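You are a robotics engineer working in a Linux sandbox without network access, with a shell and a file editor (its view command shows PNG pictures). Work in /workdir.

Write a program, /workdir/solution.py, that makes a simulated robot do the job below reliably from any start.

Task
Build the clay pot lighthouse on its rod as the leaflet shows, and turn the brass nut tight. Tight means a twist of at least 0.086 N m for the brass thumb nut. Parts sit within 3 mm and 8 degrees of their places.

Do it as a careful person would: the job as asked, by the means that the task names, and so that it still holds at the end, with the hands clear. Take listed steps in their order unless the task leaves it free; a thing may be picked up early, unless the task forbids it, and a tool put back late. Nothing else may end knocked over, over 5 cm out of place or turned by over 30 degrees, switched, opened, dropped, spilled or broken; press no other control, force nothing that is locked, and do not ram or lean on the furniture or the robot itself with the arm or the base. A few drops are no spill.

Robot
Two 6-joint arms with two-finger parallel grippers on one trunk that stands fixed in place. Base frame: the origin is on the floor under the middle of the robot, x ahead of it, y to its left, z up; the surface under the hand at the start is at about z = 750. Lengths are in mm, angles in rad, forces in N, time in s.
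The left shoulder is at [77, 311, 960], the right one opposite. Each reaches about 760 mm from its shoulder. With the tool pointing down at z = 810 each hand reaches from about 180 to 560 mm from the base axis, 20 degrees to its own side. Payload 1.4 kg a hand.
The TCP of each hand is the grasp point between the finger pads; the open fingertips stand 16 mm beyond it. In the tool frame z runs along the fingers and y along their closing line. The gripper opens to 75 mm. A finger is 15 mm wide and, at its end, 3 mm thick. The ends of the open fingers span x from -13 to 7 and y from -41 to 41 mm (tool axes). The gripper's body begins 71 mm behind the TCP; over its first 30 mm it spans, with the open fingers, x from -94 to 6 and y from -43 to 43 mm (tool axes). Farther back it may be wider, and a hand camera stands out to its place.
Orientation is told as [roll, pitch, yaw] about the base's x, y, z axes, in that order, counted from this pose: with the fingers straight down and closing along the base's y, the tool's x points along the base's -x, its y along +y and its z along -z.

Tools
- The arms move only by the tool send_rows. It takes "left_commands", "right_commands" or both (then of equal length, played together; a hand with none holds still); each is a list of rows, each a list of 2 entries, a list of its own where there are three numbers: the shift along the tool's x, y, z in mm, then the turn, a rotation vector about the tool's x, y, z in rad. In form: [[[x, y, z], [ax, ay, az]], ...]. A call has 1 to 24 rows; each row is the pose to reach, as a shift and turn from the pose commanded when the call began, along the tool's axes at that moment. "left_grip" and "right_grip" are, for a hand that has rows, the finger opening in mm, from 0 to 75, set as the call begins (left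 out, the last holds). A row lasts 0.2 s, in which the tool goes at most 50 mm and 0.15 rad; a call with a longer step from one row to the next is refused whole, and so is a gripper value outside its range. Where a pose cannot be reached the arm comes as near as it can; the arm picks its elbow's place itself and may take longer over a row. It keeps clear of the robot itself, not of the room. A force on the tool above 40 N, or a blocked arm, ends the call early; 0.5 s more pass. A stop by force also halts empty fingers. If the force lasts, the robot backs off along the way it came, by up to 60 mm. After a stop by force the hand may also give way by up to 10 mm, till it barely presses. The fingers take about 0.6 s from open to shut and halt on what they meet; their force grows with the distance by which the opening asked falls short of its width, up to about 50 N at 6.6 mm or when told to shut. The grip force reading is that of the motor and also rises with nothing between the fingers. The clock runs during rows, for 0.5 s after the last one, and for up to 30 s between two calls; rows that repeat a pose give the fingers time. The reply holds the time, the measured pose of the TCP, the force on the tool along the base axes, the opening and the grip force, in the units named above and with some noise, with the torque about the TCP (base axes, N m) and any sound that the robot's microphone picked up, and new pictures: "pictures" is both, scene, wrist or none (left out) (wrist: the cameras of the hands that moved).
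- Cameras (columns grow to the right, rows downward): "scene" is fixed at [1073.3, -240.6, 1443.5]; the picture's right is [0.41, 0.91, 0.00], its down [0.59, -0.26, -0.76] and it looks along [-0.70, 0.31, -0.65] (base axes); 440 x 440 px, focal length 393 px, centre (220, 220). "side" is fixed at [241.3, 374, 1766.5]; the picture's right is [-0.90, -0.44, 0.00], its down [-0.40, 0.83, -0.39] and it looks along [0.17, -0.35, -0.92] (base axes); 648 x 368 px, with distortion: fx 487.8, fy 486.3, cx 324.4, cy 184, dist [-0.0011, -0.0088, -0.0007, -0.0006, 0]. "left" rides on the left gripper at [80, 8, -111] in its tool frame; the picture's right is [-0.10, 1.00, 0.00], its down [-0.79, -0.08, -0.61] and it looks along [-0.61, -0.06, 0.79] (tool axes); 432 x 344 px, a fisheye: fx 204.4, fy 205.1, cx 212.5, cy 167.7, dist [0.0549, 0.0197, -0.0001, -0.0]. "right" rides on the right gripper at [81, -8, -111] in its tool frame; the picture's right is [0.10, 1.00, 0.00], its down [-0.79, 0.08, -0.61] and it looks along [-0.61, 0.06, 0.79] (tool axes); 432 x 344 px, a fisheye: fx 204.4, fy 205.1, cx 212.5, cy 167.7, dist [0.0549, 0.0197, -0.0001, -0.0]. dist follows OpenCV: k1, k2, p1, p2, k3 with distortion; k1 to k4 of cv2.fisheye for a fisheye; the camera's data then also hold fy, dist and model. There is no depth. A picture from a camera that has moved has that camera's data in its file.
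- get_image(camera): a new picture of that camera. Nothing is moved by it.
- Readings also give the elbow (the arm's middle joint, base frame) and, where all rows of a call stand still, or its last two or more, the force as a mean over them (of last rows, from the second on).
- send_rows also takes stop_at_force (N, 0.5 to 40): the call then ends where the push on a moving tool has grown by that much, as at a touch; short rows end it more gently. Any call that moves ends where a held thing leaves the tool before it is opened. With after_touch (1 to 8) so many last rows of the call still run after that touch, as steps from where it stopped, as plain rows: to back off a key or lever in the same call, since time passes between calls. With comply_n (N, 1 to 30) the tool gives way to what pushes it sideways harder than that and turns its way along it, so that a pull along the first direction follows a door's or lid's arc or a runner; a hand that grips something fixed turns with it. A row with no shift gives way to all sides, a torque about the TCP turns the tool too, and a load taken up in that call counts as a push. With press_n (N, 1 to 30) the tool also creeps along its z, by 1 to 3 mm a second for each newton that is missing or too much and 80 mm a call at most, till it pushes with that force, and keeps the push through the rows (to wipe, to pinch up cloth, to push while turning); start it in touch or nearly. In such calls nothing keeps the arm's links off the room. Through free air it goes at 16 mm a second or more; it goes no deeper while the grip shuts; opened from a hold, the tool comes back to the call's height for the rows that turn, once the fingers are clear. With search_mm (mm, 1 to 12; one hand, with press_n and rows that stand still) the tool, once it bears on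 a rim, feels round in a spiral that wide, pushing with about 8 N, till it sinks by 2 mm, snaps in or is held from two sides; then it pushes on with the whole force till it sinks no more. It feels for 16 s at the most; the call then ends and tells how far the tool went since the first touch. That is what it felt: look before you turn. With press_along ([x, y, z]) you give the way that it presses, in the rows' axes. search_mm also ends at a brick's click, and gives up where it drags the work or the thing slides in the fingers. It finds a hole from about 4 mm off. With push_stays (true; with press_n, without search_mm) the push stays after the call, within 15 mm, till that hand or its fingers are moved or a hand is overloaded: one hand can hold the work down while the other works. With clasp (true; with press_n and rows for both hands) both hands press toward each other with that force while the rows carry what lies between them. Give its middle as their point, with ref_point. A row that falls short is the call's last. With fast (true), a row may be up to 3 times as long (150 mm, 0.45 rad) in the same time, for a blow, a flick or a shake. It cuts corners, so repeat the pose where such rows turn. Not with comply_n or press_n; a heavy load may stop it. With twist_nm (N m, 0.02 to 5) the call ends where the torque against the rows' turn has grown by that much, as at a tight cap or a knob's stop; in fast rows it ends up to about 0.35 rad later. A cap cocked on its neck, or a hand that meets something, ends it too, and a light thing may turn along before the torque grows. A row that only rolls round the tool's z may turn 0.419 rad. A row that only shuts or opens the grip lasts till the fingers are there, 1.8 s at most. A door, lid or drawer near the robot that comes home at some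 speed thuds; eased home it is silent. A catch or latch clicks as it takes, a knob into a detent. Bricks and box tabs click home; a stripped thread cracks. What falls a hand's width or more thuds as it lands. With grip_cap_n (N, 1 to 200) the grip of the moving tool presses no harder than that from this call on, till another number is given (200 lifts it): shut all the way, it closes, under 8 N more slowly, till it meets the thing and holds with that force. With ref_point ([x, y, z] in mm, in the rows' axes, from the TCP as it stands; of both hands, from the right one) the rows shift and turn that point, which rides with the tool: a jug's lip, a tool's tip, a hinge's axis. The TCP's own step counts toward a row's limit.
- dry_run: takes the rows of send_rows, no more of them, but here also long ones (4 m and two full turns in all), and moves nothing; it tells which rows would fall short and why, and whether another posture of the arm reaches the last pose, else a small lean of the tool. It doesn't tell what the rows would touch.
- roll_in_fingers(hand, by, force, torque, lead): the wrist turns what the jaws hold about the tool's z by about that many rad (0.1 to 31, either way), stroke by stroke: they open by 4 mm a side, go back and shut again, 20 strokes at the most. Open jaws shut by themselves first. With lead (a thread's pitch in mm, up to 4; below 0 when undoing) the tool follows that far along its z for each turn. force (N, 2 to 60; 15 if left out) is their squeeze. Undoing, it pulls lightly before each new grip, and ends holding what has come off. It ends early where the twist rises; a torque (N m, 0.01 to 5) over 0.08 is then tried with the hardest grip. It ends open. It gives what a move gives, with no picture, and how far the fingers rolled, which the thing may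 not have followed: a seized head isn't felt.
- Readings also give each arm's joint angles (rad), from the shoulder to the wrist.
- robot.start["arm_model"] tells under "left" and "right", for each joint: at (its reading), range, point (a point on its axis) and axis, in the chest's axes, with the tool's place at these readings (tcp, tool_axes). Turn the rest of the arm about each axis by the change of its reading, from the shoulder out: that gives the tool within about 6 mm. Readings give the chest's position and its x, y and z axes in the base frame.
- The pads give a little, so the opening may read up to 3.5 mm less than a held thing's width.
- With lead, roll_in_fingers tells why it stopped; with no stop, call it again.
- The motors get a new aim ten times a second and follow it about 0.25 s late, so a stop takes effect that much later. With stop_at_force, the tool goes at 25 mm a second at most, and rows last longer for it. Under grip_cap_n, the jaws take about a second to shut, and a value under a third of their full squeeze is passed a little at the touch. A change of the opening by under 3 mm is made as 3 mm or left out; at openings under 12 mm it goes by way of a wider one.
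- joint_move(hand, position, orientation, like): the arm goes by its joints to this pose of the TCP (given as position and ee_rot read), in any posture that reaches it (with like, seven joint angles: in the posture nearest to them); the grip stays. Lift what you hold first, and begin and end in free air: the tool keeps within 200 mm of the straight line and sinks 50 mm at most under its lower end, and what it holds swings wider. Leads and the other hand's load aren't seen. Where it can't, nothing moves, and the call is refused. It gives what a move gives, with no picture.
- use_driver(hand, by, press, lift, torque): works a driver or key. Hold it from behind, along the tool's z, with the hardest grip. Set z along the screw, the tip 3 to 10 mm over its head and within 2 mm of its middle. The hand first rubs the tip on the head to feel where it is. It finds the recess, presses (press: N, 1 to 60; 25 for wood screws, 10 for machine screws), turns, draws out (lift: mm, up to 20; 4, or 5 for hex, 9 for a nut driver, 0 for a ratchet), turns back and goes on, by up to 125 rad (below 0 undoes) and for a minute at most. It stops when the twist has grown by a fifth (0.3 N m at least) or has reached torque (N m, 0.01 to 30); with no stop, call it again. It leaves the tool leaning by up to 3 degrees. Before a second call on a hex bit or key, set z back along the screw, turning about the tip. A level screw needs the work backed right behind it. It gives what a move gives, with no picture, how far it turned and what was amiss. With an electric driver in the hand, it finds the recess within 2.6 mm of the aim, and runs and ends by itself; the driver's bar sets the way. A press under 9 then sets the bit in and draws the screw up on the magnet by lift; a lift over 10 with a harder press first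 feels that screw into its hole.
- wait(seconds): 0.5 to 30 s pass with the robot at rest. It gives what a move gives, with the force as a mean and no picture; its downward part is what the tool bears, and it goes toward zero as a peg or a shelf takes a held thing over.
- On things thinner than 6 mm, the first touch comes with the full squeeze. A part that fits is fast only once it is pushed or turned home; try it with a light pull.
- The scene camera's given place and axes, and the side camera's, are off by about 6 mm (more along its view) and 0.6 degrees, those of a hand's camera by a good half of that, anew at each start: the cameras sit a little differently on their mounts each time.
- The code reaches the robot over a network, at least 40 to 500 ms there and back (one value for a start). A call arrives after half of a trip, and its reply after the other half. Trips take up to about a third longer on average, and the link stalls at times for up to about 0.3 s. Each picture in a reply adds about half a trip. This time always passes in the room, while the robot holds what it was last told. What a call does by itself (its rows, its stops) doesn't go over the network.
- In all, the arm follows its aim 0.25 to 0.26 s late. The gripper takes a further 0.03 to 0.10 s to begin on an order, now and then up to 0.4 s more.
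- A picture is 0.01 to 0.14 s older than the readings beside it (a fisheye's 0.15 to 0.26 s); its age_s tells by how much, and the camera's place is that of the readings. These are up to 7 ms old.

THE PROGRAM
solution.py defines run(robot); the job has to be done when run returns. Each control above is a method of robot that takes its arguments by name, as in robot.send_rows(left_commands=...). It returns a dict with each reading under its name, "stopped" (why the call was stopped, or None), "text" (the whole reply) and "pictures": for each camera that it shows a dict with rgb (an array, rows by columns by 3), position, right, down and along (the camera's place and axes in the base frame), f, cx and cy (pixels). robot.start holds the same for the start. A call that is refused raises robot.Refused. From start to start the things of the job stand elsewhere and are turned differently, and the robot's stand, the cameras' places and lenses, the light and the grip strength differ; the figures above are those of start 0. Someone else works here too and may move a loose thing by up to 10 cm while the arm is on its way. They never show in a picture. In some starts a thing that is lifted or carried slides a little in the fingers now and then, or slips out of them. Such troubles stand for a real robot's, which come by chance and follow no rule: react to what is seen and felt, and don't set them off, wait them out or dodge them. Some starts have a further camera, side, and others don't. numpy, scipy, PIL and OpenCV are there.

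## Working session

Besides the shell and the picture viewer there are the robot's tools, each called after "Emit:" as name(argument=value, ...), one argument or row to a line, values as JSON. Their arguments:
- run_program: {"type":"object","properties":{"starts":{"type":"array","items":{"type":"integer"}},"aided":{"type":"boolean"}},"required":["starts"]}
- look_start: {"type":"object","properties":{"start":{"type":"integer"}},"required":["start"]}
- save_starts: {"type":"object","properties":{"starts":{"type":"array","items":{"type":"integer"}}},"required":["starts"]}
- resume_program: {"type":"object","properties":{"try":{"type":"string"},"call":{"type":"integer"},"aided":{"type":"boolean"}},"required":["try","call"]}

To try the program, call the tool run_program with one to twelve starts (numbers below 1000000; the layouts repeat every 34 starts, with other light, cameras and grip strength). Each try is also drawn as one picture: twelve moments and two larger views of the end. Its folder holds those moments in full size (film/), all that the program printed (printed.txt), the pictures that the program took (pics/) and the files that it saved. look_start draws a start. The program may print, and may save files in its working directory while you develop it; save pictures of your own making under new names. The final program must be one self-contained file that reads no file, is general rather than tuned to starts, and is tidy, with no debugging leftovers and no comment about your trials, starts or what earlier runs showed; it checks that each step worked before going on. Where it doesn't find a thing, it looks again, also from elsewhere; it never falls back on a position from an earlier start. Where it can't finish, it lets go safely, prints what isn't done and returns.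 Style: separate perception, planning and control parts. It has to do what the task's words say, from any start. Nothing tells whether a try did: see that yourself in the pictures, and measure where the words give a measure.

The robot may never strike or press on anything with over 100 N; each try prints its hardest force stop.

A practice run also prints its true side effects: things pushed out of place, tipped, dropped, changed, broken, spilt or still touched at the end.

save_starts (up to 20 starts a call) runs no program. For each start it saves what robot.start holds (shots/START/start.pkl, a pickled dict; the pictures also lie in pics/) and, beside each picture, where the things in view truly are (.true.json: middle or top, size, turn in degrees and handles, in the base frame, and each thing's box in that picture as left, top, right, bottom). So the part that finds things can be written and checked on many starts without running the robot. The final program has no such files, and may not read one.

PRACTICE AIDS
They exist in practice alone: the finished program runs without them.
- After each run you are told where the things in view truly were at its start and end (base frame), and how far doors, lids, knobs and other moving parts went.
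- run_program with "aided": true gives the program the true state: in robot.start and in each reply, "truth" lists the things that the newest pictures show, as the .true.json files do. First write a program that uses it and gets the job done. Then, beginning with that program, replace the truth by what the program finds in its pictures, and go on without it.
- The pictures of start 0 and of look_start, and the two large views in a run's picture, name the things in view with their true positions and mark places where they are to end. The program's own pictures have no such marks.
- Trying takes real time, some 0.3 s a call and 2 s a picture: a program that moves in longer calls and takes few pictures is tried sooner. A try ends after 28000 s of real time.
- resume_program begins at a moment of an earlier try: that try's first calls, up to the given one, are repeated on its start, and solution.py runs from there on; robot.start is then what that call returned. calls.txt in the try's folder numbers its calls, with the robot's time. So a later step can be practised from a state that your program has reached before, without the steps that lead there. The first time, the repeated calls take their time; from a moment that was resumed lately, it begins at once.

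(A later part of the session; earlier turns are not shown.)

```bash
cd /workdir && cat src/5_perceive.py
```

```text
DEBUG = []
LOG = lambda *a: None
LEAST_MERIT, SURE_MERIT = 0.45, 0.75
STILL = np.zeros((1, 6))


class Perception:
    """Finds the things in pictures and keeps the world up to date."""

    def __init__(self, start):
        self.world = World(start)
        self.board_tones = {}
        self.misses = dict.fromkeys(SHAPES, 0)      # pictures in a row that should have shown a body
        self.tumbled = set()

    def view(self, camera, picture):
        return View(camera, picture, self.world, self.board_tones)

    def blockers(self, but=None):
        world = self.world
        return [(shape, world.pose(name)) for name, shape in world.shape.items()
                if name != but and isinstance(shape, Solid)]

    def find_board(self, views):
        """Lay the board's outline over the green that the pictures show at its height."""
        cell = 8.0
        grid = np.stack(np.meshgrid(np.arange(0, 1000, cell), np.arange(-800, 800, cell), [BOARD_TOP]), -1)[:, :, 0]
        green = np.any([view.sample(view.on_board.astype(np.float32), view.project(grid)) > 0.5 for view in views], 0)
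        points, best = grid[green], (0, None)
        for heading in np.arange(-90, 90, 1.5) * DEG:
            local = place(turn(Z, -heading), points)[:, :2]
            edges = np.arange(-1300, 1300, cell)
            counts = np.histogram2d(*local.T, (edges, edges))[0]
            covered = cv2.boxFilter(counts, -1, tuple(int(2 * half / cell) | 1 for half in BOARD_HALF[::-1]),
                                    normalize=False, borderType=cv2.BORDER_CONSTANT)
            if covered.max() > best[0]:
                centre = edges[0] + cell * (np.argwhere(covered > 0.995 * covered.max()).mean(0) + 0.5)
                best = covered.max(), turn(Z, heading) @ shift(*centre, BOARD_TOP)
        if best[0] * cell ** 2 < np.prod(BOARD_HALF):
            return False
        self.world.put("board", best[1], spread((25, 25, 0), (0, 0, 3)), shape=BOARD)
        return True

    def _fit(self, view, name, windows, first_guess=np.zeros(6), least_fit=0.3, outline=None):
        """Fit a body's edges to the picture, and take the result in if enough of them are there."""
        world, shape, blockers = self.world, self.world.shape[name], self.blockers(name)

        def measure(pose, eye, window):
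            edges = outline or view.outline(shape, pose, blockers, eye)
            if len(edges[0]) < 8:
                return np.zeros((6, 6)), np.zeros(6), 0.0
            return view.measure(shape, edges, pose, eye, window)

        fit, state, cov = world.update(name, view.camera, first_guess, measure, windows)
        if fit >= least_fit:
            world.state, world.cov = state, cov
            view.pose = world.pose(view.camera)
        return fit

    def fit_fingers(self, hand, pictures):
        """Learn where a hand's camera sits from its open fingers, which stay sharp in the mean picture."""
        view = self.view(hand, {**pictures[-1], "rgb": np.mean([picture["rgb"] for picture in pictures], 0)})
        return self._fit(view, hand + " fingers", (12, 9, 7, 5, 3, 2, 2), least_fit=0.6,
                         outline=OPEN_FINGERS.outline(None, 3.0))

    def revisit(self, view):
        """Put the world back to the readings at which the picture was taken."""
        if view.hand:
            self.world.set_reading(view.hand, view.readings[view.hand])
        view.pose = self.world.pose(view.camera)

    def fit_board(self, view):
        world = self.world
        pose = world.pose("board")
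        outline = view.outline(BOARD, pose)
        if len(outline[0]) < 20:
            return 0.0
        change = view.edge_lines(outline, pose)[1]
        doubt = np.sqrt(np.einsum("nij,jk,nik->n", change, world.doubt("board", view.camera), change).max())
        windows = [w for w in (48, 32, 22, 15, 10, 7, 5, 3) if w < 2.5 * doubt] + [3, 2, 2]
        return self._fit(view, "board", windows, least_fit=0.4)

    def fit_body(self, view, name):
        """Look for a body near where it is expected; None if the picture cannot show it."""
        world, shape = self.world, self.world.shape[name]
        pose, doubt = world.pose(name), world.doubt(name, view.camera)
        pixel, change = view.linearise(place(pose, shape.middle), pose)
        if not np.all(np.abs(pixel[0] - np.array(view.free.shape[::-1]) / 2) < view.free.shape[::-1]):
            return None
        scatter = change[0] @ doubt @ change[0].T
        deviations, axes = np.linalg.eigh(scatter + 0.1 * np.eye(2))
        counts = np.clip(np.ceil(3.5 * np.sqrt(deviations)), 1, 24).astype(int)
        steps = np.array(list(itertools.product(*(np.linspace(-3.5, 3.5, 2 * n + 1) for n in counts))))
        nudges = (steps * np.sqrt(deviations)) @ axes.T @ np.linalg.solve(scatter + 0.1 * np.eye(2), change[0] @ doubt)
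        (edges, own, around), share, count = view.rate(shape, COLOURS[name], pose, nudges, self.blockers(name))
        large = count >= 30      # then the edges alone can tell, whatever shade does to the colours
        if share < 0.2 and not large:
            return None
        best = np.argmax(edges + 0.5 * (own - around) - 0.01 * np.sum(steps ** 2, 1))
        swing = np.sqrt(np.trace(doubt[3:, 3:])) * shape.extent / view.pixel_size(shape, pose)
        windows = [w for w in (8, 6, 4) if w < 2 * swing] + [3, 2, 2]
        least = 0.4 if own[best] > 0.3 else 0.58
        found = (large or own[best] > 0.3) and self._fit(view, name, windows, nudges[best], least) >= least
        if DEBUG: DEBUG.append((name, view.camera, share, edges[best], own[best], around[best], found))
        return found if found or share > 0.7 else None

    def track(self, view, first=()):
        """Take in all that a picture shows; gives the names of the bodies seen."""
        world, seen = self.world, set()
        self.fit_board(view)
        bodies = [name for name in COLOURS if name in world.shape and (world.parent[name] != BASE or name in first)]
        for name in sorted(bodies, key=lambda name: name not in first):
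            found = self.fit_body(view, name)
            if found is not None:
                self.misses[name] = 0 if found else self.misses[name] + 1
            if found:
                seen.add(name)
        return seen

    def ground(self, point):
        """The height of the top under a point, and the way out over the board's nearest edge."""
        board = self.world.pose("board")
        local = place(inverse(board), point)[0, :2]
        beyond = np.abs(local) - BOARD_HALF
        side = beyond.argmax()
        return TABLE_TOP if beyond[side] > 0 else BOARD_TOP, abs(beyond[side]), np.sign(local[side]) * board[:3, side]

    def spots(self, name, shape, views, count):
        """Places on and round the board where the views agree on a patch of the body's colour."""
        cell, reach, board = 3.0, BOARD_HALF + 130, self.world.pose("board")
        flat = np.dstack(np.meshgrid(np.arange(-reach[0], reach[0], cell), np.arange(-reach[1], reach[1], cell)))
        off_board = np.clip(np.max(np.abs(flat) - BOARD_HALF, -1) / shape.radius, 0, 1)
        heights = min(shape.height / 2 - 2, shape.radius) - (BOARD_TOP - TABLE_TOP) * off_board
        grid = place(board, np.dstack([flat, heights]))
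        votes, weights = np.zeros(grid.shape[:2]), np.zeros(grid.shape[:2])
        for view in views:
            eye = view.pose[:3, 3]
            pixels, distance = view.project(grid), length(grid - eye)
            weight = (view.sample(view.free, pixels, cv2.INTER_NEAREST) > distance) * view.picture["f"] / distance
            vote = view.sample(view.likeness(COLOURS[name][:1]), pixels)
            # A colour that is common beside the board tells little there.
            behind = eye + (grid - eye) * (eye[2] - BOARD_TOP) / (eye[2] - grid[..., 2:])
            beside = np.any(np.abs(place(inverse(board), behind)[..., :2]) > BOARD_HALF - 2, -1)
            if np.any(beside & (weight > 0)):
                vote[beside] *= (1 - vote[beside & (weight > 0)].mean()) ** 2
            votes, weights = votes + weight * vote, weights + weight
        votes /= weights + 0.15
        inner, outer = (cv2.GaussianBlur(votes, (0, 0), k * shape.radius / cell) for k in (0.4, 1.3))
        patch, spots = (inner - 0.9 * outer) * (grid[..., 0] > PLATFORM_FRONT + 5), []
        for other in self.world.shape.keys() & COLOURS.keys() - {name}:
            if self.world.parent[other] is None:
                patch[SHAPES[other].distance(place(inverse(self.world.pose(other)), grid)) < 3] = 0
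        for _ in range(count):
            best = np.unravel_index(patch.argmax(), patch.shape)
            if patch[best] < 0.06:
                break
            spots.append(grid[best])
            patch[length(grid - grid[best]) < shape.radius + 12] = 0
        return spots

    def attitudes(self, name, shape, spot):
        """Poses in which a body could rest at a spot, each with its freedom and how unusual it is."""
        top, to_edge, outward = self.ground(spot)
        at_edge = to_edge < 1.3 * shape.extent and name != BASE
        reversible = name in REVERSIBLE
        leans = [lean for lean in shape.resting_leans() if name != BASE and 0 < lean < (2 if reversible else 4)]
        options = [(0.0, 0.0, top, 0.0)]
        rare = 0.04 if at_edge or top < BOARD_TOP or name in self.tumbled else 0.15
        for lean in leans:
            headings = np.arange(0, 180 if reversible else 360, 22.5) if lean < 3.1 else [0]
            options += [(lean, heading * DEG, top, rare + 0.12 * (lean > 2.1)) for heading in headings]
        if at_edge:
            heading = np.arctan2(outward[1], outward[0])
            options += [(lean * DEG, heading, TABLE_TOP, 0.03) for lean in (13, 22, 33, 45, 65)]
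        for lean, heading, top, unusual in options:
            axis = turn(Z, heading)[:3, :3] @ (np.sin(lean), 0, np.cos(lean))
            pose = pose_along(axis, (*spot[:2], top + shape.depth(lean))) @ shift(*-shape.middle)
            lying = 0.1 < lean < 3.1
            if at_edge and lean > 0:
                freedom = spread(4, (9, 9, 9))
            else:
                freedom = spread((5, 5, 3 if lying else 0.4), (1, 1, 12) if lying else 0.2)
            yield pose, freedom, unusual

    def _merit(self, name, shape, pose, views, blockers, nudges=None):
        """How well a pose, or each nudge of it, explains the views, of which some may be blocked."""
        merits, weights = [], []
        for view in views:
            (edges, own, around), share, count = view.rate(shape, COLOURS[name], pose, STILL if nudges is None else nudges, blockers)
            if nudges is None and share > 0:
                edges = (edges + view.measure(shape, view.outline(shape, pose, blockers), pose, view.pose, 2)[2]) / 2
            merits.append(edges * np.minimum(own / 0.6 + np.clip(count / 100 - 0.3, 0, 0.8), 1) + 0.5 * (own - around))
            weights.append(share / view.pixel_size(shape, pose) * (0.4 + max(merits[-1].max(), 0)))
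        return np.dot(weights, merits) / (sum(weights) + 0.02)

    def _settle_pose(self, shape, guess, freedom, views, blockers):
        """Fit one pose to the edges of several views whose cameras are known."""
        pose, prior = guess, np.diag(1 / np.square(freedom + 1e-6))
        for window in (4, 3, 2, 2):
            information, pull = prior.copy(), -prior @ difference(pose, guess)
            for view in views:
                outline = view.outline(shape, pose, blockers)
                if len(outline[0]) >= 8:
                    more, harder, _ = view.measure(shape, outline, pose, view.pose, window, play=0.6)
                    information, pull = information + more, pull + harder
            pose = nudged(pose, np.linalg.solve(information, pull))
        return pose

    def examine(self, name, attitudes, views):
        """The merit, pose and freedom of the best of these ways for a body to be; the first is the usual one."""
        shape, blockers, usual = SHAPES[name], self.blockers(name), attitudes[0][0]
        worth = [view.skin(shape, usual, blockers)[1] / view.pixel_size(shape, usual) for view in views]
        views = [views[k] for k in np.argsort(worth)[::-1][:6] if worth[k] > 0]
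        if not views:
            return 0.0, usual, RESTING_SPREAD
        steps = np.arange(-1, 1.001, 1 / round(2 + 0.3 * shape.radius)) * (5 + 0.7 * shape.radius)
        nudges = np.array([(x, y, 0, 0, 0, 0) for x in steps for y in steps])
        tried = []
        for pose, freedom, unusual in attitudes:
            merits = self._merit(name, shape, pose, views, blockers, nudges)
            tried.append((merits.max() - unusual, nudged(pose, nudges[merits.argmax()]), freedom, unusual))
            if tried[0][0] > 1.1 or len(tried) > 1 and max(entry[0] for entry in tried) < 0.15:
                break
        results = []
        for _, guess, freedom, unusual in sorted(tried[1:], key=lambda entry: -entry[0])[:3] + tried[:1]:
            pose = self._settle_pose(shape, guess, freedom, views, blockers)
            results.append((self._merit(name, shape, pose, views, blockers)[0] - unusual, pose, freedom))
        return max(results, key=lambda entry: entry[0])

    def _offers(self, name, views):
        """The merit, pose and freedom of each place at which a body might be."""
        part = self.world.due()
        if part and part.name == name and name in self.tumbled:
            base = self.world.pose(BASE)
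            yield self.examine(name, [(base @ shift(z=part.seat), spread((1.5, 1.5, 3), 2), 0.05)], views)
            if part.bore or part is NUT:       # these may rest on the rod's tip
                yield self.examine(name, [(base @ shift(z=ROD_TOP - part.bore), spread(5, 10), 0.1)], views)
        for spot in self.spots(name, SHAPES[name], views, 6):
            offer = self.examine(name, list(self.attitudes(name, SHAPES[name], spot)), views)
            yield offer
            if offer[0] > 1.0:
                return

    def search(self, names, views, least=LEAST_MERIT):
        """Find bodies on or near the board; a known one moves only to a sure place. Gives the names found."""
        world, found = self.world, set()
        known = {name: world.shape.pop(name) for name in names if name in world.shape}
        offers = [(name, *offer) for name in names for offer in self._offers(name, views)]
        if DEBUG: DEBUG.append(offers)
        LOG("offers", [(name[:9], [round(offer[1], 2) for offer in offers if offer[0] == name]) for name in names])
        for name, merit, pose, freedom in sorted(offers, key=lambda offer: -offer[1]):
            middle = place(pose, SHAPES[name].middle)
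            taken = any(SHAPES[other].distance(place(inverse(world.pose(other)), middle)) < 4 for other in found)
            if name not in found and not taken and merit > (SURE_MERIT if name in known else least):
                self._accept(name, pose, freedom)
                found.add(name)
        world.shape.update(known)
        self.misses.update(dict.fromkeys(names, 0))
        return found

    def _accept(self, name, pose, freedom):
        part, parent = self.world.due(), None
        if part and part.name == name:
            miss = (inverse(self.world.pose(BASE)) @ pose)[:3, 3] - (0, 0, part.seat + 2)
            parent = BASE if length(miss) < 7 else None
        self.world.put(name, pose, np.minimum(freedom, spread(2.5, 6)), parent, STAND if name == BASE else SHAPES[name])
        self.misses[name] = 0

    def lose(self, name):
        """Note that a part is not where it was thought to be, and may have fallen over."""
        self.world.forget(name)
        self.tumbled.add(name)

    def astray(self):
        """The loose bodies that are missing, or that the pictures keep failing to show."""
        return [name for name in SHAPES
                if name not in self.world.shape or self.world.parent[name] is None and self.misses[name] >= 3]

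    def confirm(self, name, near_view, other_views):
        """Check from near by that a part is there, and how it stands or lies."""
        world, shape = self.world, SHAPES[name]
        pose = world.pose(name)
        middle = place(pose, shape.middle)[0]
        attitudes = list(self.attitudes(name, shape, middle))
        if pose[2, 2] < 0.99 or middle[2] > BOARD_TOP + 60:
            attitudes.insert(1, (pose, spread(3, 6), 0.05))
        merit, best, freedom = self.examine(name, attitudes, [near_view] + other_views)
        near_merit = self._merit(name, shape, best, [near_view], self.blockers(name))[0]
        LOG(f"confirm {name} merit {merit:.2f} near {near_merit:.2f} axis {best[:3, 2].round(2)} was {pose[:3, 2].round(2)} off {(place(best, shape.middle)[0] - middle).round(1)}")
        if near_merit < LEAST_MERIT:
            return False
        same_way = best[:3, 2] @ pose[:3, 2]
        if (abs(same_way) if name in REVERSIBLE else same_way) < np.cos(7 * DEG) or self.misses[name] or length(place(best, shape.middle)[0] - middle) > 5:
            self._accept(name, best, freedom)
            self.fit_body(near_view, name)
        return True

    def learn_arm(self, views):
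        """Learn an arm's errors from the board; one view alone can mislead, so each has a turn at being the first."""
        world, outcomes = self.world, []
        hand, now, state, cov = views[0].hand, dict(world.reading), world.state, world.cov
        for first in range(len(views)):
            world.state, world.cov, world.reading, total = state.copy(), cov.copy(), dict(now), 0.0
            for view in views[first:] + views[:first]:
                self.revisit(view)
                total += self.fit_board(view)
            world.set_reading(hand, now[hand])
            outcomes.append((total, world.state, world.cov))
        LOG("learn", hand, [round(outcome[0], 2) for outcome in outcomes])
        _, world.state, world.cov = max(outcomes, key=lambda outcome: outcome[0])

    def calibrate(self, views):
        """Take in the board and the bodies of earlier pictures."""
        now = dict(self.world.reading)
        self.world.cov *= 2      # the same pictures may have been taken in before
        for view in views:
            self.revisit(view)
            self.track(view)
        for hand in HANDS:
            self.world.set_reading(hand, now[hand])
```

```bash
cd /workdir && cat src/6_plan.py
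```

```text
# =============================================================================
# Planning
# =============================================================================

HOVER = 55.0           # the hand looks at a part from this far before it takes it
LIFT = 45.0
TRAVEL_MARGIN = 24.0
ARMS_APART = 45.0      # the robot stops an arm that comes nearer to the other
BODY_MARGIN = 16.0     # or nearer than this to its trunk
FLIP = turn(X, np.pi)
NUT_HOLD = shift(-3.5, 0, 14) @ attitude(0, 42 * DEG)


class Space:
    """All that one arm has to keep clear of, with its fingers at one opening."""

    def __init__(self, world, hand, opening, ignore=(), other_joints=None, floor=None, fingers=True, daring=0.0):
        self.world, self.hand, self.floor = world, hand, floor
        balls = np.vstack(on_fingers(FINGER_BALLS, opening)) if fingers else np.zeros((0, 4))
        self.tips = np.flatnonzero(balls[:, 2] >= 0)
        board = world.pose("board")
        self.to_board = inverse(board)
        self.things = [(box, inverse(shift(*daring * board[:3, 0]) @ board @ pose)) for box, pose in SURROUNDINGS]
        self.things += [(PLATFORM.grown(BODY_MARGIN - daring / 2), np.eye(4))]
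        self.things += [(ARM_FOOT.grown(BODY_MARGIN - daring / 2), inverse(SHOULDER[side])) for side in HANDS]
        for name in world.shape.keys() & SHAPES.keys() - set(ignore):
            shape, pose = SHAPES[name], world.pose(name)
            if world.parent[name] == hand:
                balls = np.vstack([balls, np.r_[place(inverse(world.pose(hand)) @ pose, shape.middle)[0], shape.extent]])
            else:
                self.things += [(shape, inverse(pose))] + [(ROD, inverse(pose))] * (name == BASE)
        self.balls, self.other = balls, None
        if other_joints is not None:
            frames = world.links(OTHER[hand], np.reshape(other_joints, (-1, 6)))
            centres, radii = arm_balls(frames)
            paw = place(frames[-1], np.array([(-8, 0, -5), (-20, 30, -38), (-20, -30, -38)], float))
            self.other = (np.concatenate([centres, paw], 1).reshape(-1, 3),
                          np.tile(np.r_[radii, 42, 32, 32], len(paw)) + ARMS_APART)

    def clearance(self, joints):
        """The least distance to anything; the fingertips may come 9 mm nearer to the ground."""
        frames = self.world.links(self.hand, joints)
        centres, radii = arm_balls(frames)
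        points = np.concatenate([place(frames[-1], self.balls[:, :3]), centres[..., 4:, :]], -2)
        radii = np.r_[self.balls[:, 3], radii[4:]]
        gaps = np.minimum(points[..., 2] - (self.floor or TABLE_TOP), BOARD_SLAB.distance(place(self.to_board, points)))
        gaps[..., self.tips] += 9
        for shape, to_thing in self.things:
            gaps = np.minimum(gaps, shape.distance(place(to_thing, points)))
        if self.other is not None:
            centres, others = self.other
            squares = np.sum(points ** 2, -1)[..., None] + np.sum(centres ** 2, 1) - 2 * points @ centres.T
            gaps = np.minimum(gaps, np.min(np.sqrt(np.abs(squares)) - others, -1))
        return np.min(gaps - radii, -1)

    def cost(self, tools, wanted=14.0, least=3.0):
        """For sequences of tool poses (last axis but two): inf if unfit, else a cost for tight spots."""
        joints = self.world.solve(self.hand, tools)
        room = joint_room(joints).min(-1)
        cost = np.where(room > 0.04, np.square(np.maximum(0.3 - room, 0) / 0.12), np.inf)
        fit = np.isfinite(cost)
        if fit.any():
            gap = self.clearance(joints[fit]).min(-1)
            cost[fit] += np.where(gap > least, np.square(np.maximum(wanted - gap, 0) / 4), np.inf)
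        return cost

    def route(self, start, goal):
        """Joint waypoints from start to goal: the shortest clear way over a set of spare poses."""
        ends = self.world.links(self.hand, np.array([start, goal]))[-1]
        at_ends = self.clearance(np.array([start, goal])) - 1

        def is_clear(joints):
            tips = self.world.links(self.hand, joints)[-1][..., None, :3, 3]
            needed = np.minimum(np.min(at_ends + 0.2 * length(tips - ends[:, :3, 3]), -1), TRAVEL_MARGIN)
            return self.clearance(joints) >= needed

        spare = [shift(z=up) @ end @ shift(z=-back) for end in ends for up in (0, 50, 120, 200) for back in (0, 50, 110)]
        spare += [shift(x, y * SIDE[self.hand], z) @ attitude(heading * SIDE[self.hand] * DEG, 42 * DEG)
                  for x, y, z, heading in itertools.product((340, 430, 510), (-40, 90, 220, 350, 480), (900, 1000, 1080), (-40, 10))]
        spare = self.world.solve(self.hand, np.array(spare))
        spare = spare[joint_room(spare) > 0.06]
        nodes = np.vstack([start, goal, spare[is_clear(spare)]])
        spans = length((nodes[:, None] - nodes) * (450, 400, 330, 200, 170, 110))
        graph, checked = spans + 40, set()
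        for _ in range(400):
            before = dijkstra(graph, indices=0, return_predecessors=True)[1]
            if before[1] < 0:
                break
            way = [1]
            while way[0] != 0:
                way.insert(0, before[way[0]])
            for a, b in set(zip(way, way[1:])) - checked:
                if not is_clear(np.linspace(nodes[a], nodes[b], int(spans[a, b] / 12) + 3)).all():
                    graph[a, b] = graph[b, a] = 0
                    break
                checked.add((a, b))
            else:
                return nodes[way]
        return None


@dataclass
class Grasp:
    part: Part
    hand: str
    pose: np.ndarray       # the part's; one with like ends may be taken as standing on its other end
    hold: np.ndarray       # the tool's pose in the part's frame
    width: float           # of the part between the fingers
    opening: float         # of the fingers on their way down
    cost: float
    set_down: np.ndarray = None    # where the part is to be left, if it is not built in at once

    @property
    def tool(self):
        return self.pose @ self.hold

    def on(self, pose):
        """The same grasp on the part at a newly seen pose."""
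        if self.part.reversible and pose[:3, 2] @ self.pose[:3, 2] < 0:
            pose = pose @ turned_over(self.part)
        return replace(self, pose=spun_like(pose, self.pose))


def turned_over(part):
    return shift(z=part.shape.height) @ FLIP


def open_width(width, tight=False):
    return min(width + (17 if tight else 28), FULL_OPENING)


def is_endwise(hold):
    """Whether the fingers close along the part's axis."""
    return abs(hold[2, 1]) > 0.7


def squared_up(part, held):
    """The pose in the hand into which the closing fingers bring a part."""
    axis = held[:3, 2] * ((0, 1, 0) if is_endwise(inverse(held)) else (1, 0, 1))
    return pose_along(axis, place(held, part.shape.middle)[0] * (1, 0, 1)) @ shift(*-part.shape.middle)


def hover_over(tool):
    """The pose from which the hand comes down on a grasp."""
    pose = tool.copy()
    pose[..., :3, 3] += HOVER * unit((0, 0, 1.6) - tool[..., :3, 2])
    return pose


def backed_off(tool, distance=60.0):
    """The pose to which the open hand draws back from the rod."""
    pose = tool.copy()
    pose[..., :3, 3] += (0, 0, 14) - distance * unit(tool[..., :3, 2] * (1, 1, 0))
    return pose


def rod_heights(part):
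    """Heights of the part's foot over the board: clear over the rod, just before it enters, and home."""
    return ROD_TOP + 20 + part.shape.extent - part.shape.height / 2, ROD_TOP + 5 - part.bore, part.seat


class Planner:
    """Chooses grasps, ways and places to look from."""

    HEADINGS = np.arange(-180, 180, 7.5) * DEG

    def __init__(self, world):
        self.world = world
        self.failed = []      # grasps that have not worked; others are tried first

    def on_rod(self, height, spin, hold):
        """The tool's pose when the part that it holds is on the rod's axis."""
        return shift(*self.world.pose(BASE)[:2, 3], BOARD_TOP + height) @ turn(Z, spin) @ hold

    def hold_of(self, hand, part):
        """The tool's pose in the held part's frame, turned so that the hand heads along its x."""
        hold = inverse(self.world.pose(part.name)) @ self.world.pose(hand)
        return turn(Z, np.pi / 2 - np.arctan2(hold[1, 1], hold[0, 1])) @ hold

    def lowest_on_rod(self, hand, part, spin):
        """The least height of a held part's foot at which the hand clears the rod, and the tool's pose there."""
        heights = part.seat + np.arange(1.5, 30, 2)
        tools = np.array([self.on_rod(height, spin, self.hold_of(hand, part)) for height in heights])
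        space = Space(self.world, hand, part.width, ignore=[part.name], fingers=False)
        clear = np.isfinite(space.cost(tools[:, None], least=0.5))
        lowest = clear.argmax() if clear.any() else -1
        return heights[lowest], tools[lowest]

    def mount_poses(self, part, spin, hold, short=0.0):
        """The tool's poses over the rod, on its way down to so far short of the seat, and drawn back."""
        top, entry, seat = rod_heights(part)
        end = max(min(seat + short, entry - 17), seat)
        poses = [self.on_rod(height, spin, hold) for height in (top, entry, (entry + end) / 2, end)]
        return np.stack(poses + [backed_off(poses[-1])], -3)

    def mount_spin(self, hand, part, hold):
        """The best turn about the rod for a held part, how far short of its seat it is let go, and the cost."""
        space = Space(self.world, hand, part.width, ignore=[part.name], fingers=False)
        for short in (0, 8, 16, 26):
            poses = self.mount_poses(part, self.HEADINGS, hold, short)
            cost = space.cost(poses, wanted=8, least=1.5) + short / 4
            if np.isfinite(cost.min()):
                break
        # The other hand's camera judges best what this one's cannot if the two look across each other.
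        ahead = unit(poses[:, 0, :2, 2])
        from_other = unit(self.world.pose(BASE)[:2, 3] - SHOULDER[OTHER[hand]][:2, 3])
        cost += 3 * np.square(np.maximum(ahead @ from_other, 0))
        if part is NUT:
            for ahead in (3, 6, 9):
                cost += 3 * np.isinf(np.roll(cost, ahead))
        return self.HEADINGS[cost.argmin()], short, cost.min()

    @staticmethod
    def _holds(part):
        """Widths at which a part can be held, each with holds and their costs; the spin about its axis is left open."""
        backs = (0, 4, 8, 11)

        def across(leans, grip):
            for lean, back in itertools.product(leans, backs):
                cosine, sine = np.cos(lean * DEG), np.sin(lean * DEG)
                height = grip + max(16 - back, 0) * max(cosine, 0) + 6.5 * sine
                cost = min(((lean - part.lean) / 9) ** 2, 4 + abs(lean - part.lean) / 15) + (back / 6) ** 2
                yield shift(z=height) @ attitude(0, lean * DEG) @ shift(z=-back), cost

        yield part.width, list(across(np.r_[4:28:8, 28:68:4, 72:112:8], part.grip))
        yield 2 * part.shape.radius - 1, list(across(np.r_[112:176:8], part.reversible * (part.shape.height / 2 - 6)))
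        if part.reversible:
            endwise = shift(*part.shape.middle) @ turn(X, np.pi / 2)
            yield part.shape.height, [(endwise @ shift(z=-back), 8 + (back / 6) ** 2) for back in backs]

    def _grasp_costs(self, hand, tools, space, tight):
        stages = np.stack([tools, hover_over(tools), shift(z=LIFT) @ tools], 1)
        wrist = np.nan_to_num(self.world.solve(hand, tools)[:, 4:])
        cost = space.cost(stages, least=5 if tight else 8) + 8 * tight
        for failed in self.failed:
            apart = length((tools - failed.tool)[:, :3].swapaxes(1, 2)) @ (0, 60, 120, 1)
            cost += 15 * np.exp(-np.square(apart / 50)) * (failed.hand == hand)
        return cost + np.square(tools[:, 2, 1] / 0.25) + 0.5 * np.sum(wrist ** 2, 1)

    def grasps(self, part, pose, tight=False):
        """For each hand and way to hold the part, the best grasp of it at this pose; cheapest first."""
        poses, found = [pose, pose @ turned_over(part)][:1 + part.reversible], []
        for (width, ways), hand, taken in itertools.product(self._holds(part), HANDS, poses):
            holds, own_cost = map(np.array, zip(*ways))
            spun, opening = turn(Z, self.HEADINGS) @ holds[:, None], open_width(width, tight)
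            tools = taken @ spun
            from_above = (tools[..., 2, 2] < -0.3) & (np.abs(tools[..., 2, 1]) < 0.5)
            if from_above.any():
                space = Space(self.world, hand, opening, ignore=[part.name], daring=20 * tight)
                cost = np.full(from_above.shape, np.inf)
                cost[from_above] = self._grasp_costs(hand, tools[from_above], space, tight)
                found += [Grasp(part, hand, taken, spun[k, row.argmin()], width, opening, row.min() + own_cost[k])
                          for k, row in enumerate(cost) if np.isfinite(row.min())]
        if not tight and min((grasp.cost for grasp in found), default=np.inf) > 8:
            found += self.grasps(part, pose, tight=True)
        return sorted(found, key=lambda grasp: grasp.cost)

    def direct(self, part, pose):
        """The best grasp with which the part can go straight onto the rod."""
        best = None
        for grasp in self.grasps(part, pose):
            if best and grasp.cost > best.cost:
                break
            grasp.cost += np.inf if is_endwise(grasp.hold) else self.mount_spin(grasp.hand, part, grasp.hold)[2]
            if grasp.cost < (best.cost if best else np.inf):
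                best = grasp
        return best

    def free_spots(self, part):
        """Clear places on the board, those that are handy for both arms first."""
        world = self.world
        local = [(x, y, 0) for x in np.arange(-120, 121, 30) for y in np.arange(-300, 301, 30)]
        spots = place(world.pose("board"), np.array(local, float))
        gaps = np.full(len(spots), 110.0)
        for name in world.shape.keys() & SHAPES.keys() - {part.name}:
            if world.parent[name] is None:
                gaps = np.minimum(gaps, SHAPES[name].distance(place(inverse(world.pose(name)), spots)))
        reach = np.max([length(spots[:, :2] - SHOULDER[hand][:2, 3]) for hand in HANDS], 0)
        order = np.argsort(np.maximum(reach, 480) + 3 * np.maximum(370 - spots[:, 0], 0) - 1.5 * gaps)
        return [spots[k] for k in order if gaps[k] > part.shape.extent + 30]

    def set_downs(self, grasp, spot):
        """Poses in which a held part can be left at a spot, each with its cost; upright ones first."""
        shape = grasp.part.shape
        space = Space(self.world, grasp.hand, grasp.opening, ignore=[grasp.part.name])
        for lean in [lean for lean in shape.resting_leans() if lean < 2.1]:
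            for heading in (np.arange(-180, 180, 30) * DEG if lean > 0 else [0]):
                poses = (shift(*spot[:2], BOARD_TOP + shape.depth(lean)) @ turn(Z, heading) @ turn(Y, lean)
                         @ turn(Z, self.HEADINGS) @ shift(*-shape.middle))
                tools = poses @ grasp.hold
                cost = space.cost(np.stack([tools, hover_over(tools), shift(z=LIFT) @ tools], 1), least=7)
                cost += np.square(tools[:, 2, 1] / 0.25)
                if np.isfinite(cost.min()):
                    yield poses[cost.argmin()], cost.min()

    def landing(self, part, pose, hand):
        """The poses of the tool and of its part that leave the part as planned, however it sits in the fingers."""
        held = self.world.pose(part.name)
        pose = spun_like(pose, held)
        return pose @ inverse(held) @ self.world.pose(hand), pose

    def put_aside(self, grasp):
        """The grasp with a free place at which to leave its part; None if there is none."""
        for spot in self.free_spots(grasp.part)[::2]:
            for pose, _ in self.set_downs(grasp, spot):
                return replace(grasp, set_down=pose)
        return None

    def fetch(self, part):
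        """A grasp that builds the part in, or else one that moves it to where that can be done."""
        pose = self.world.pose(part.name)
        best = self.direct(part, pose)
        if best and best.cost < 14:
            return best
        grasps = self.grasps(part, pose)
        grasps = [grasp for grasp in grasps if not best or grasp.cost + 10 < best.cost]
        firsts = [grasp for hand in HANDS for grasp in [grasp for grasp in grasps if grasp.hand == hand][:2]]
        for spot, first in itertools.product(self.free_spots(part)[:24:3], firsts):
            for put, cost in sorted(self.set_downs(first, spot), key=lambda entry: entry[1])[:4]:
                second = self.direct(part, put)
                if second and first.cost + cost + second.cost + 6 < (best.cost if best else np.inf):
                    best = replace(first, cost=first.cost + cost + second.cost + 6, set_down=put)
                    if cost + second.cost < 8:
                        return best
        return best or next(filter(None, map(self.put_aside, firsts)), None)

    def make_way(self, part):
        """A grasp that takes a close neighbour of the part away."""
        world = self.world
        gaps = {other: length(world.middle(other) - world.middle(part)) - other.shape.extent - part.shape.extent
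                for other in world.parts_on(None) if other is not part}
        for other in sorted(gaps, key=gaps.get):
            if gaps[other] < 90:
                for grasp in filter(None, map(self.put_aside, self.grasps(other, world.pose(other.name))[:3])):
                    return grasp
        return None

    def survey_targets(self, reach):
        """Places all over the board, for each hand the nearest ones from one side to the other."""
        local = [(x * reach, y * reach, 0) for y in (-250, 0, 250) for x in (-95, 105)]
        places, targets = place(self.world.pose("board"), np.array(local, float)), {}
        for hand in HANDS:
            nearest = places[np.argsort(length(places - SHOULDER[hand][:3, 3]))[:5]]
            bearings = np.arctan2(nearest[:, 1] - SHOULDER[hand][1, 3], nearest[:, 0])
            targets[hand] = nearest[np.argsort(SIDE[hand] * bearings)]
        return targets

    def viewpoints(self, hand, target, aside, distances, heights):
        """Tool poses whose camera sees the target about so far aside of the way that the fingers point."""
        heading, distance, height = np.array(list(itertools.product(self.HEADINGS[::2], distances, heights))).T
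        sight = np.arctan2(distance, height)
        lean = np.clip(sight - aside, 16 * DEG, 56 * DEG)
        tools = attitude(heading, lean)
        eyes = target + np.c_[-distance * np.cos(heading), -distance * np.sin(heading), height]
        tools[:, :3, 3] = eyes - tools[:, :3, :3] @ self.world.anchor[hand + " camera"][:3, 3]
        return tools, np.hypot(distance, height) + 400 * np.abs(sight - aside - lean)

    def look_at(self, hand, target, floor, roll=0.0):
        """Poses from which to look down at a place, the nearest first."""
        tools, distance = self.viewpoints(hand, target, 14 * DEG, np.arange(60, 620, 40), np.arange(140, 440, 35))
        tools = tools @ turn(Z, roll)
        space = Space(self.world, hand, FULL_OPENING, floor=floor)
        cost = space.cost(tools[:, None], wanted=40, least=30) + distance / 25
        return tools[np.argsort(cost)[:np.isfinite(cost).sum()]]

    def observe_from(self, hand, busy):
        """Poses from which to watch the rod's tip while the other hand works at the busy poses."""
        world, tip = self.world, place(self.world.pose(BASE), np.array([0, 0, ROD_TOP]))[0]
        tools, distance = self.viewpoints(hand, tip, 32 * DEG, np.arange(230, 560, 40), (40, 90, 140))
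        space = Space(world, hand, FULL_OPENING, other_joints=world.solve(OTHER[hand], busy))
        across = np.abs(unit(tools[:, :2, 2]) @ unit(busy[0, :2, 1]))
        cost = space.cost(tools[:, None], wanted=32, least=16) + distance / np.maximum(across, 0.2) ** 2 / 60
        return tools[np.argsort(cost)[:np.isfinite(cost).sum()]]

    def rest_poses(self, hand, busy=None):
        """Poses on the arm's own side, out of the other hand's way."""
        tools = np.array([shift(x, y * SIDE[hand], 1060) @ attitude(heading * SIDE[hand] * DEG, 30 * DEG)
                          for x, y, heading in ((360, 380, -10), (330, 470, 10), (250, 560, 40))])
        others = None if busy is None else self.world.solve(OTHER[hand], busy)
        cost = Space(self.world, hand, FULL_OPENING, other_joints=others).cost(tools[:, None], wanted=40)
        return tools[np.argsort(cost, kind="stable")[:np.isfinite(cost).sum()]]

    def _nut_sweep(self, hand):
        """The widest span of turns about the rod, from its left end to its right, that the hand can make."""
        space = Space(self.world, hand, NUT.width, ignore=[NUT.name], fingers=False)
        tools = np.stack([self.on_rod(height, self.HEADINGS, NUT_HOLD) for height in (NUT.seat - 4, ROD_TOP + 16)], 1)
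        joints = self.world.solve(hand, tools)
        fit = (space.cost(tools, least=12) < 3) & np.all(np.abs(np.nan_to_num(joints[..., 4])) < 1.15, 1)
        runs = [list(group) for good, group in itertools.groupby(range(len(fit)), lambda k: fit[k]) if good]
        if not runs:
            return 0.0, 0.0
        widest = self.HEADINGS[max(runs, key=len)]
        middle, half = widest.mean(), min(np.ptp(widest) / 2, 65 * DEG)
        return middle + half, middle - half

    def nut_station(self):
        """The hand that turns the nut best, and the ends of its stroke."""
        base = self.world.pose(BASE)[:2, 3]
        stations = [(hand, *self._nut_sweep(hand)) for hand in HANDS]
        return max(stations, key=lambda station: station[1] - station[2] - 1e-3 * length(base - SHOULDER[station[0]][:2, 3]))
```

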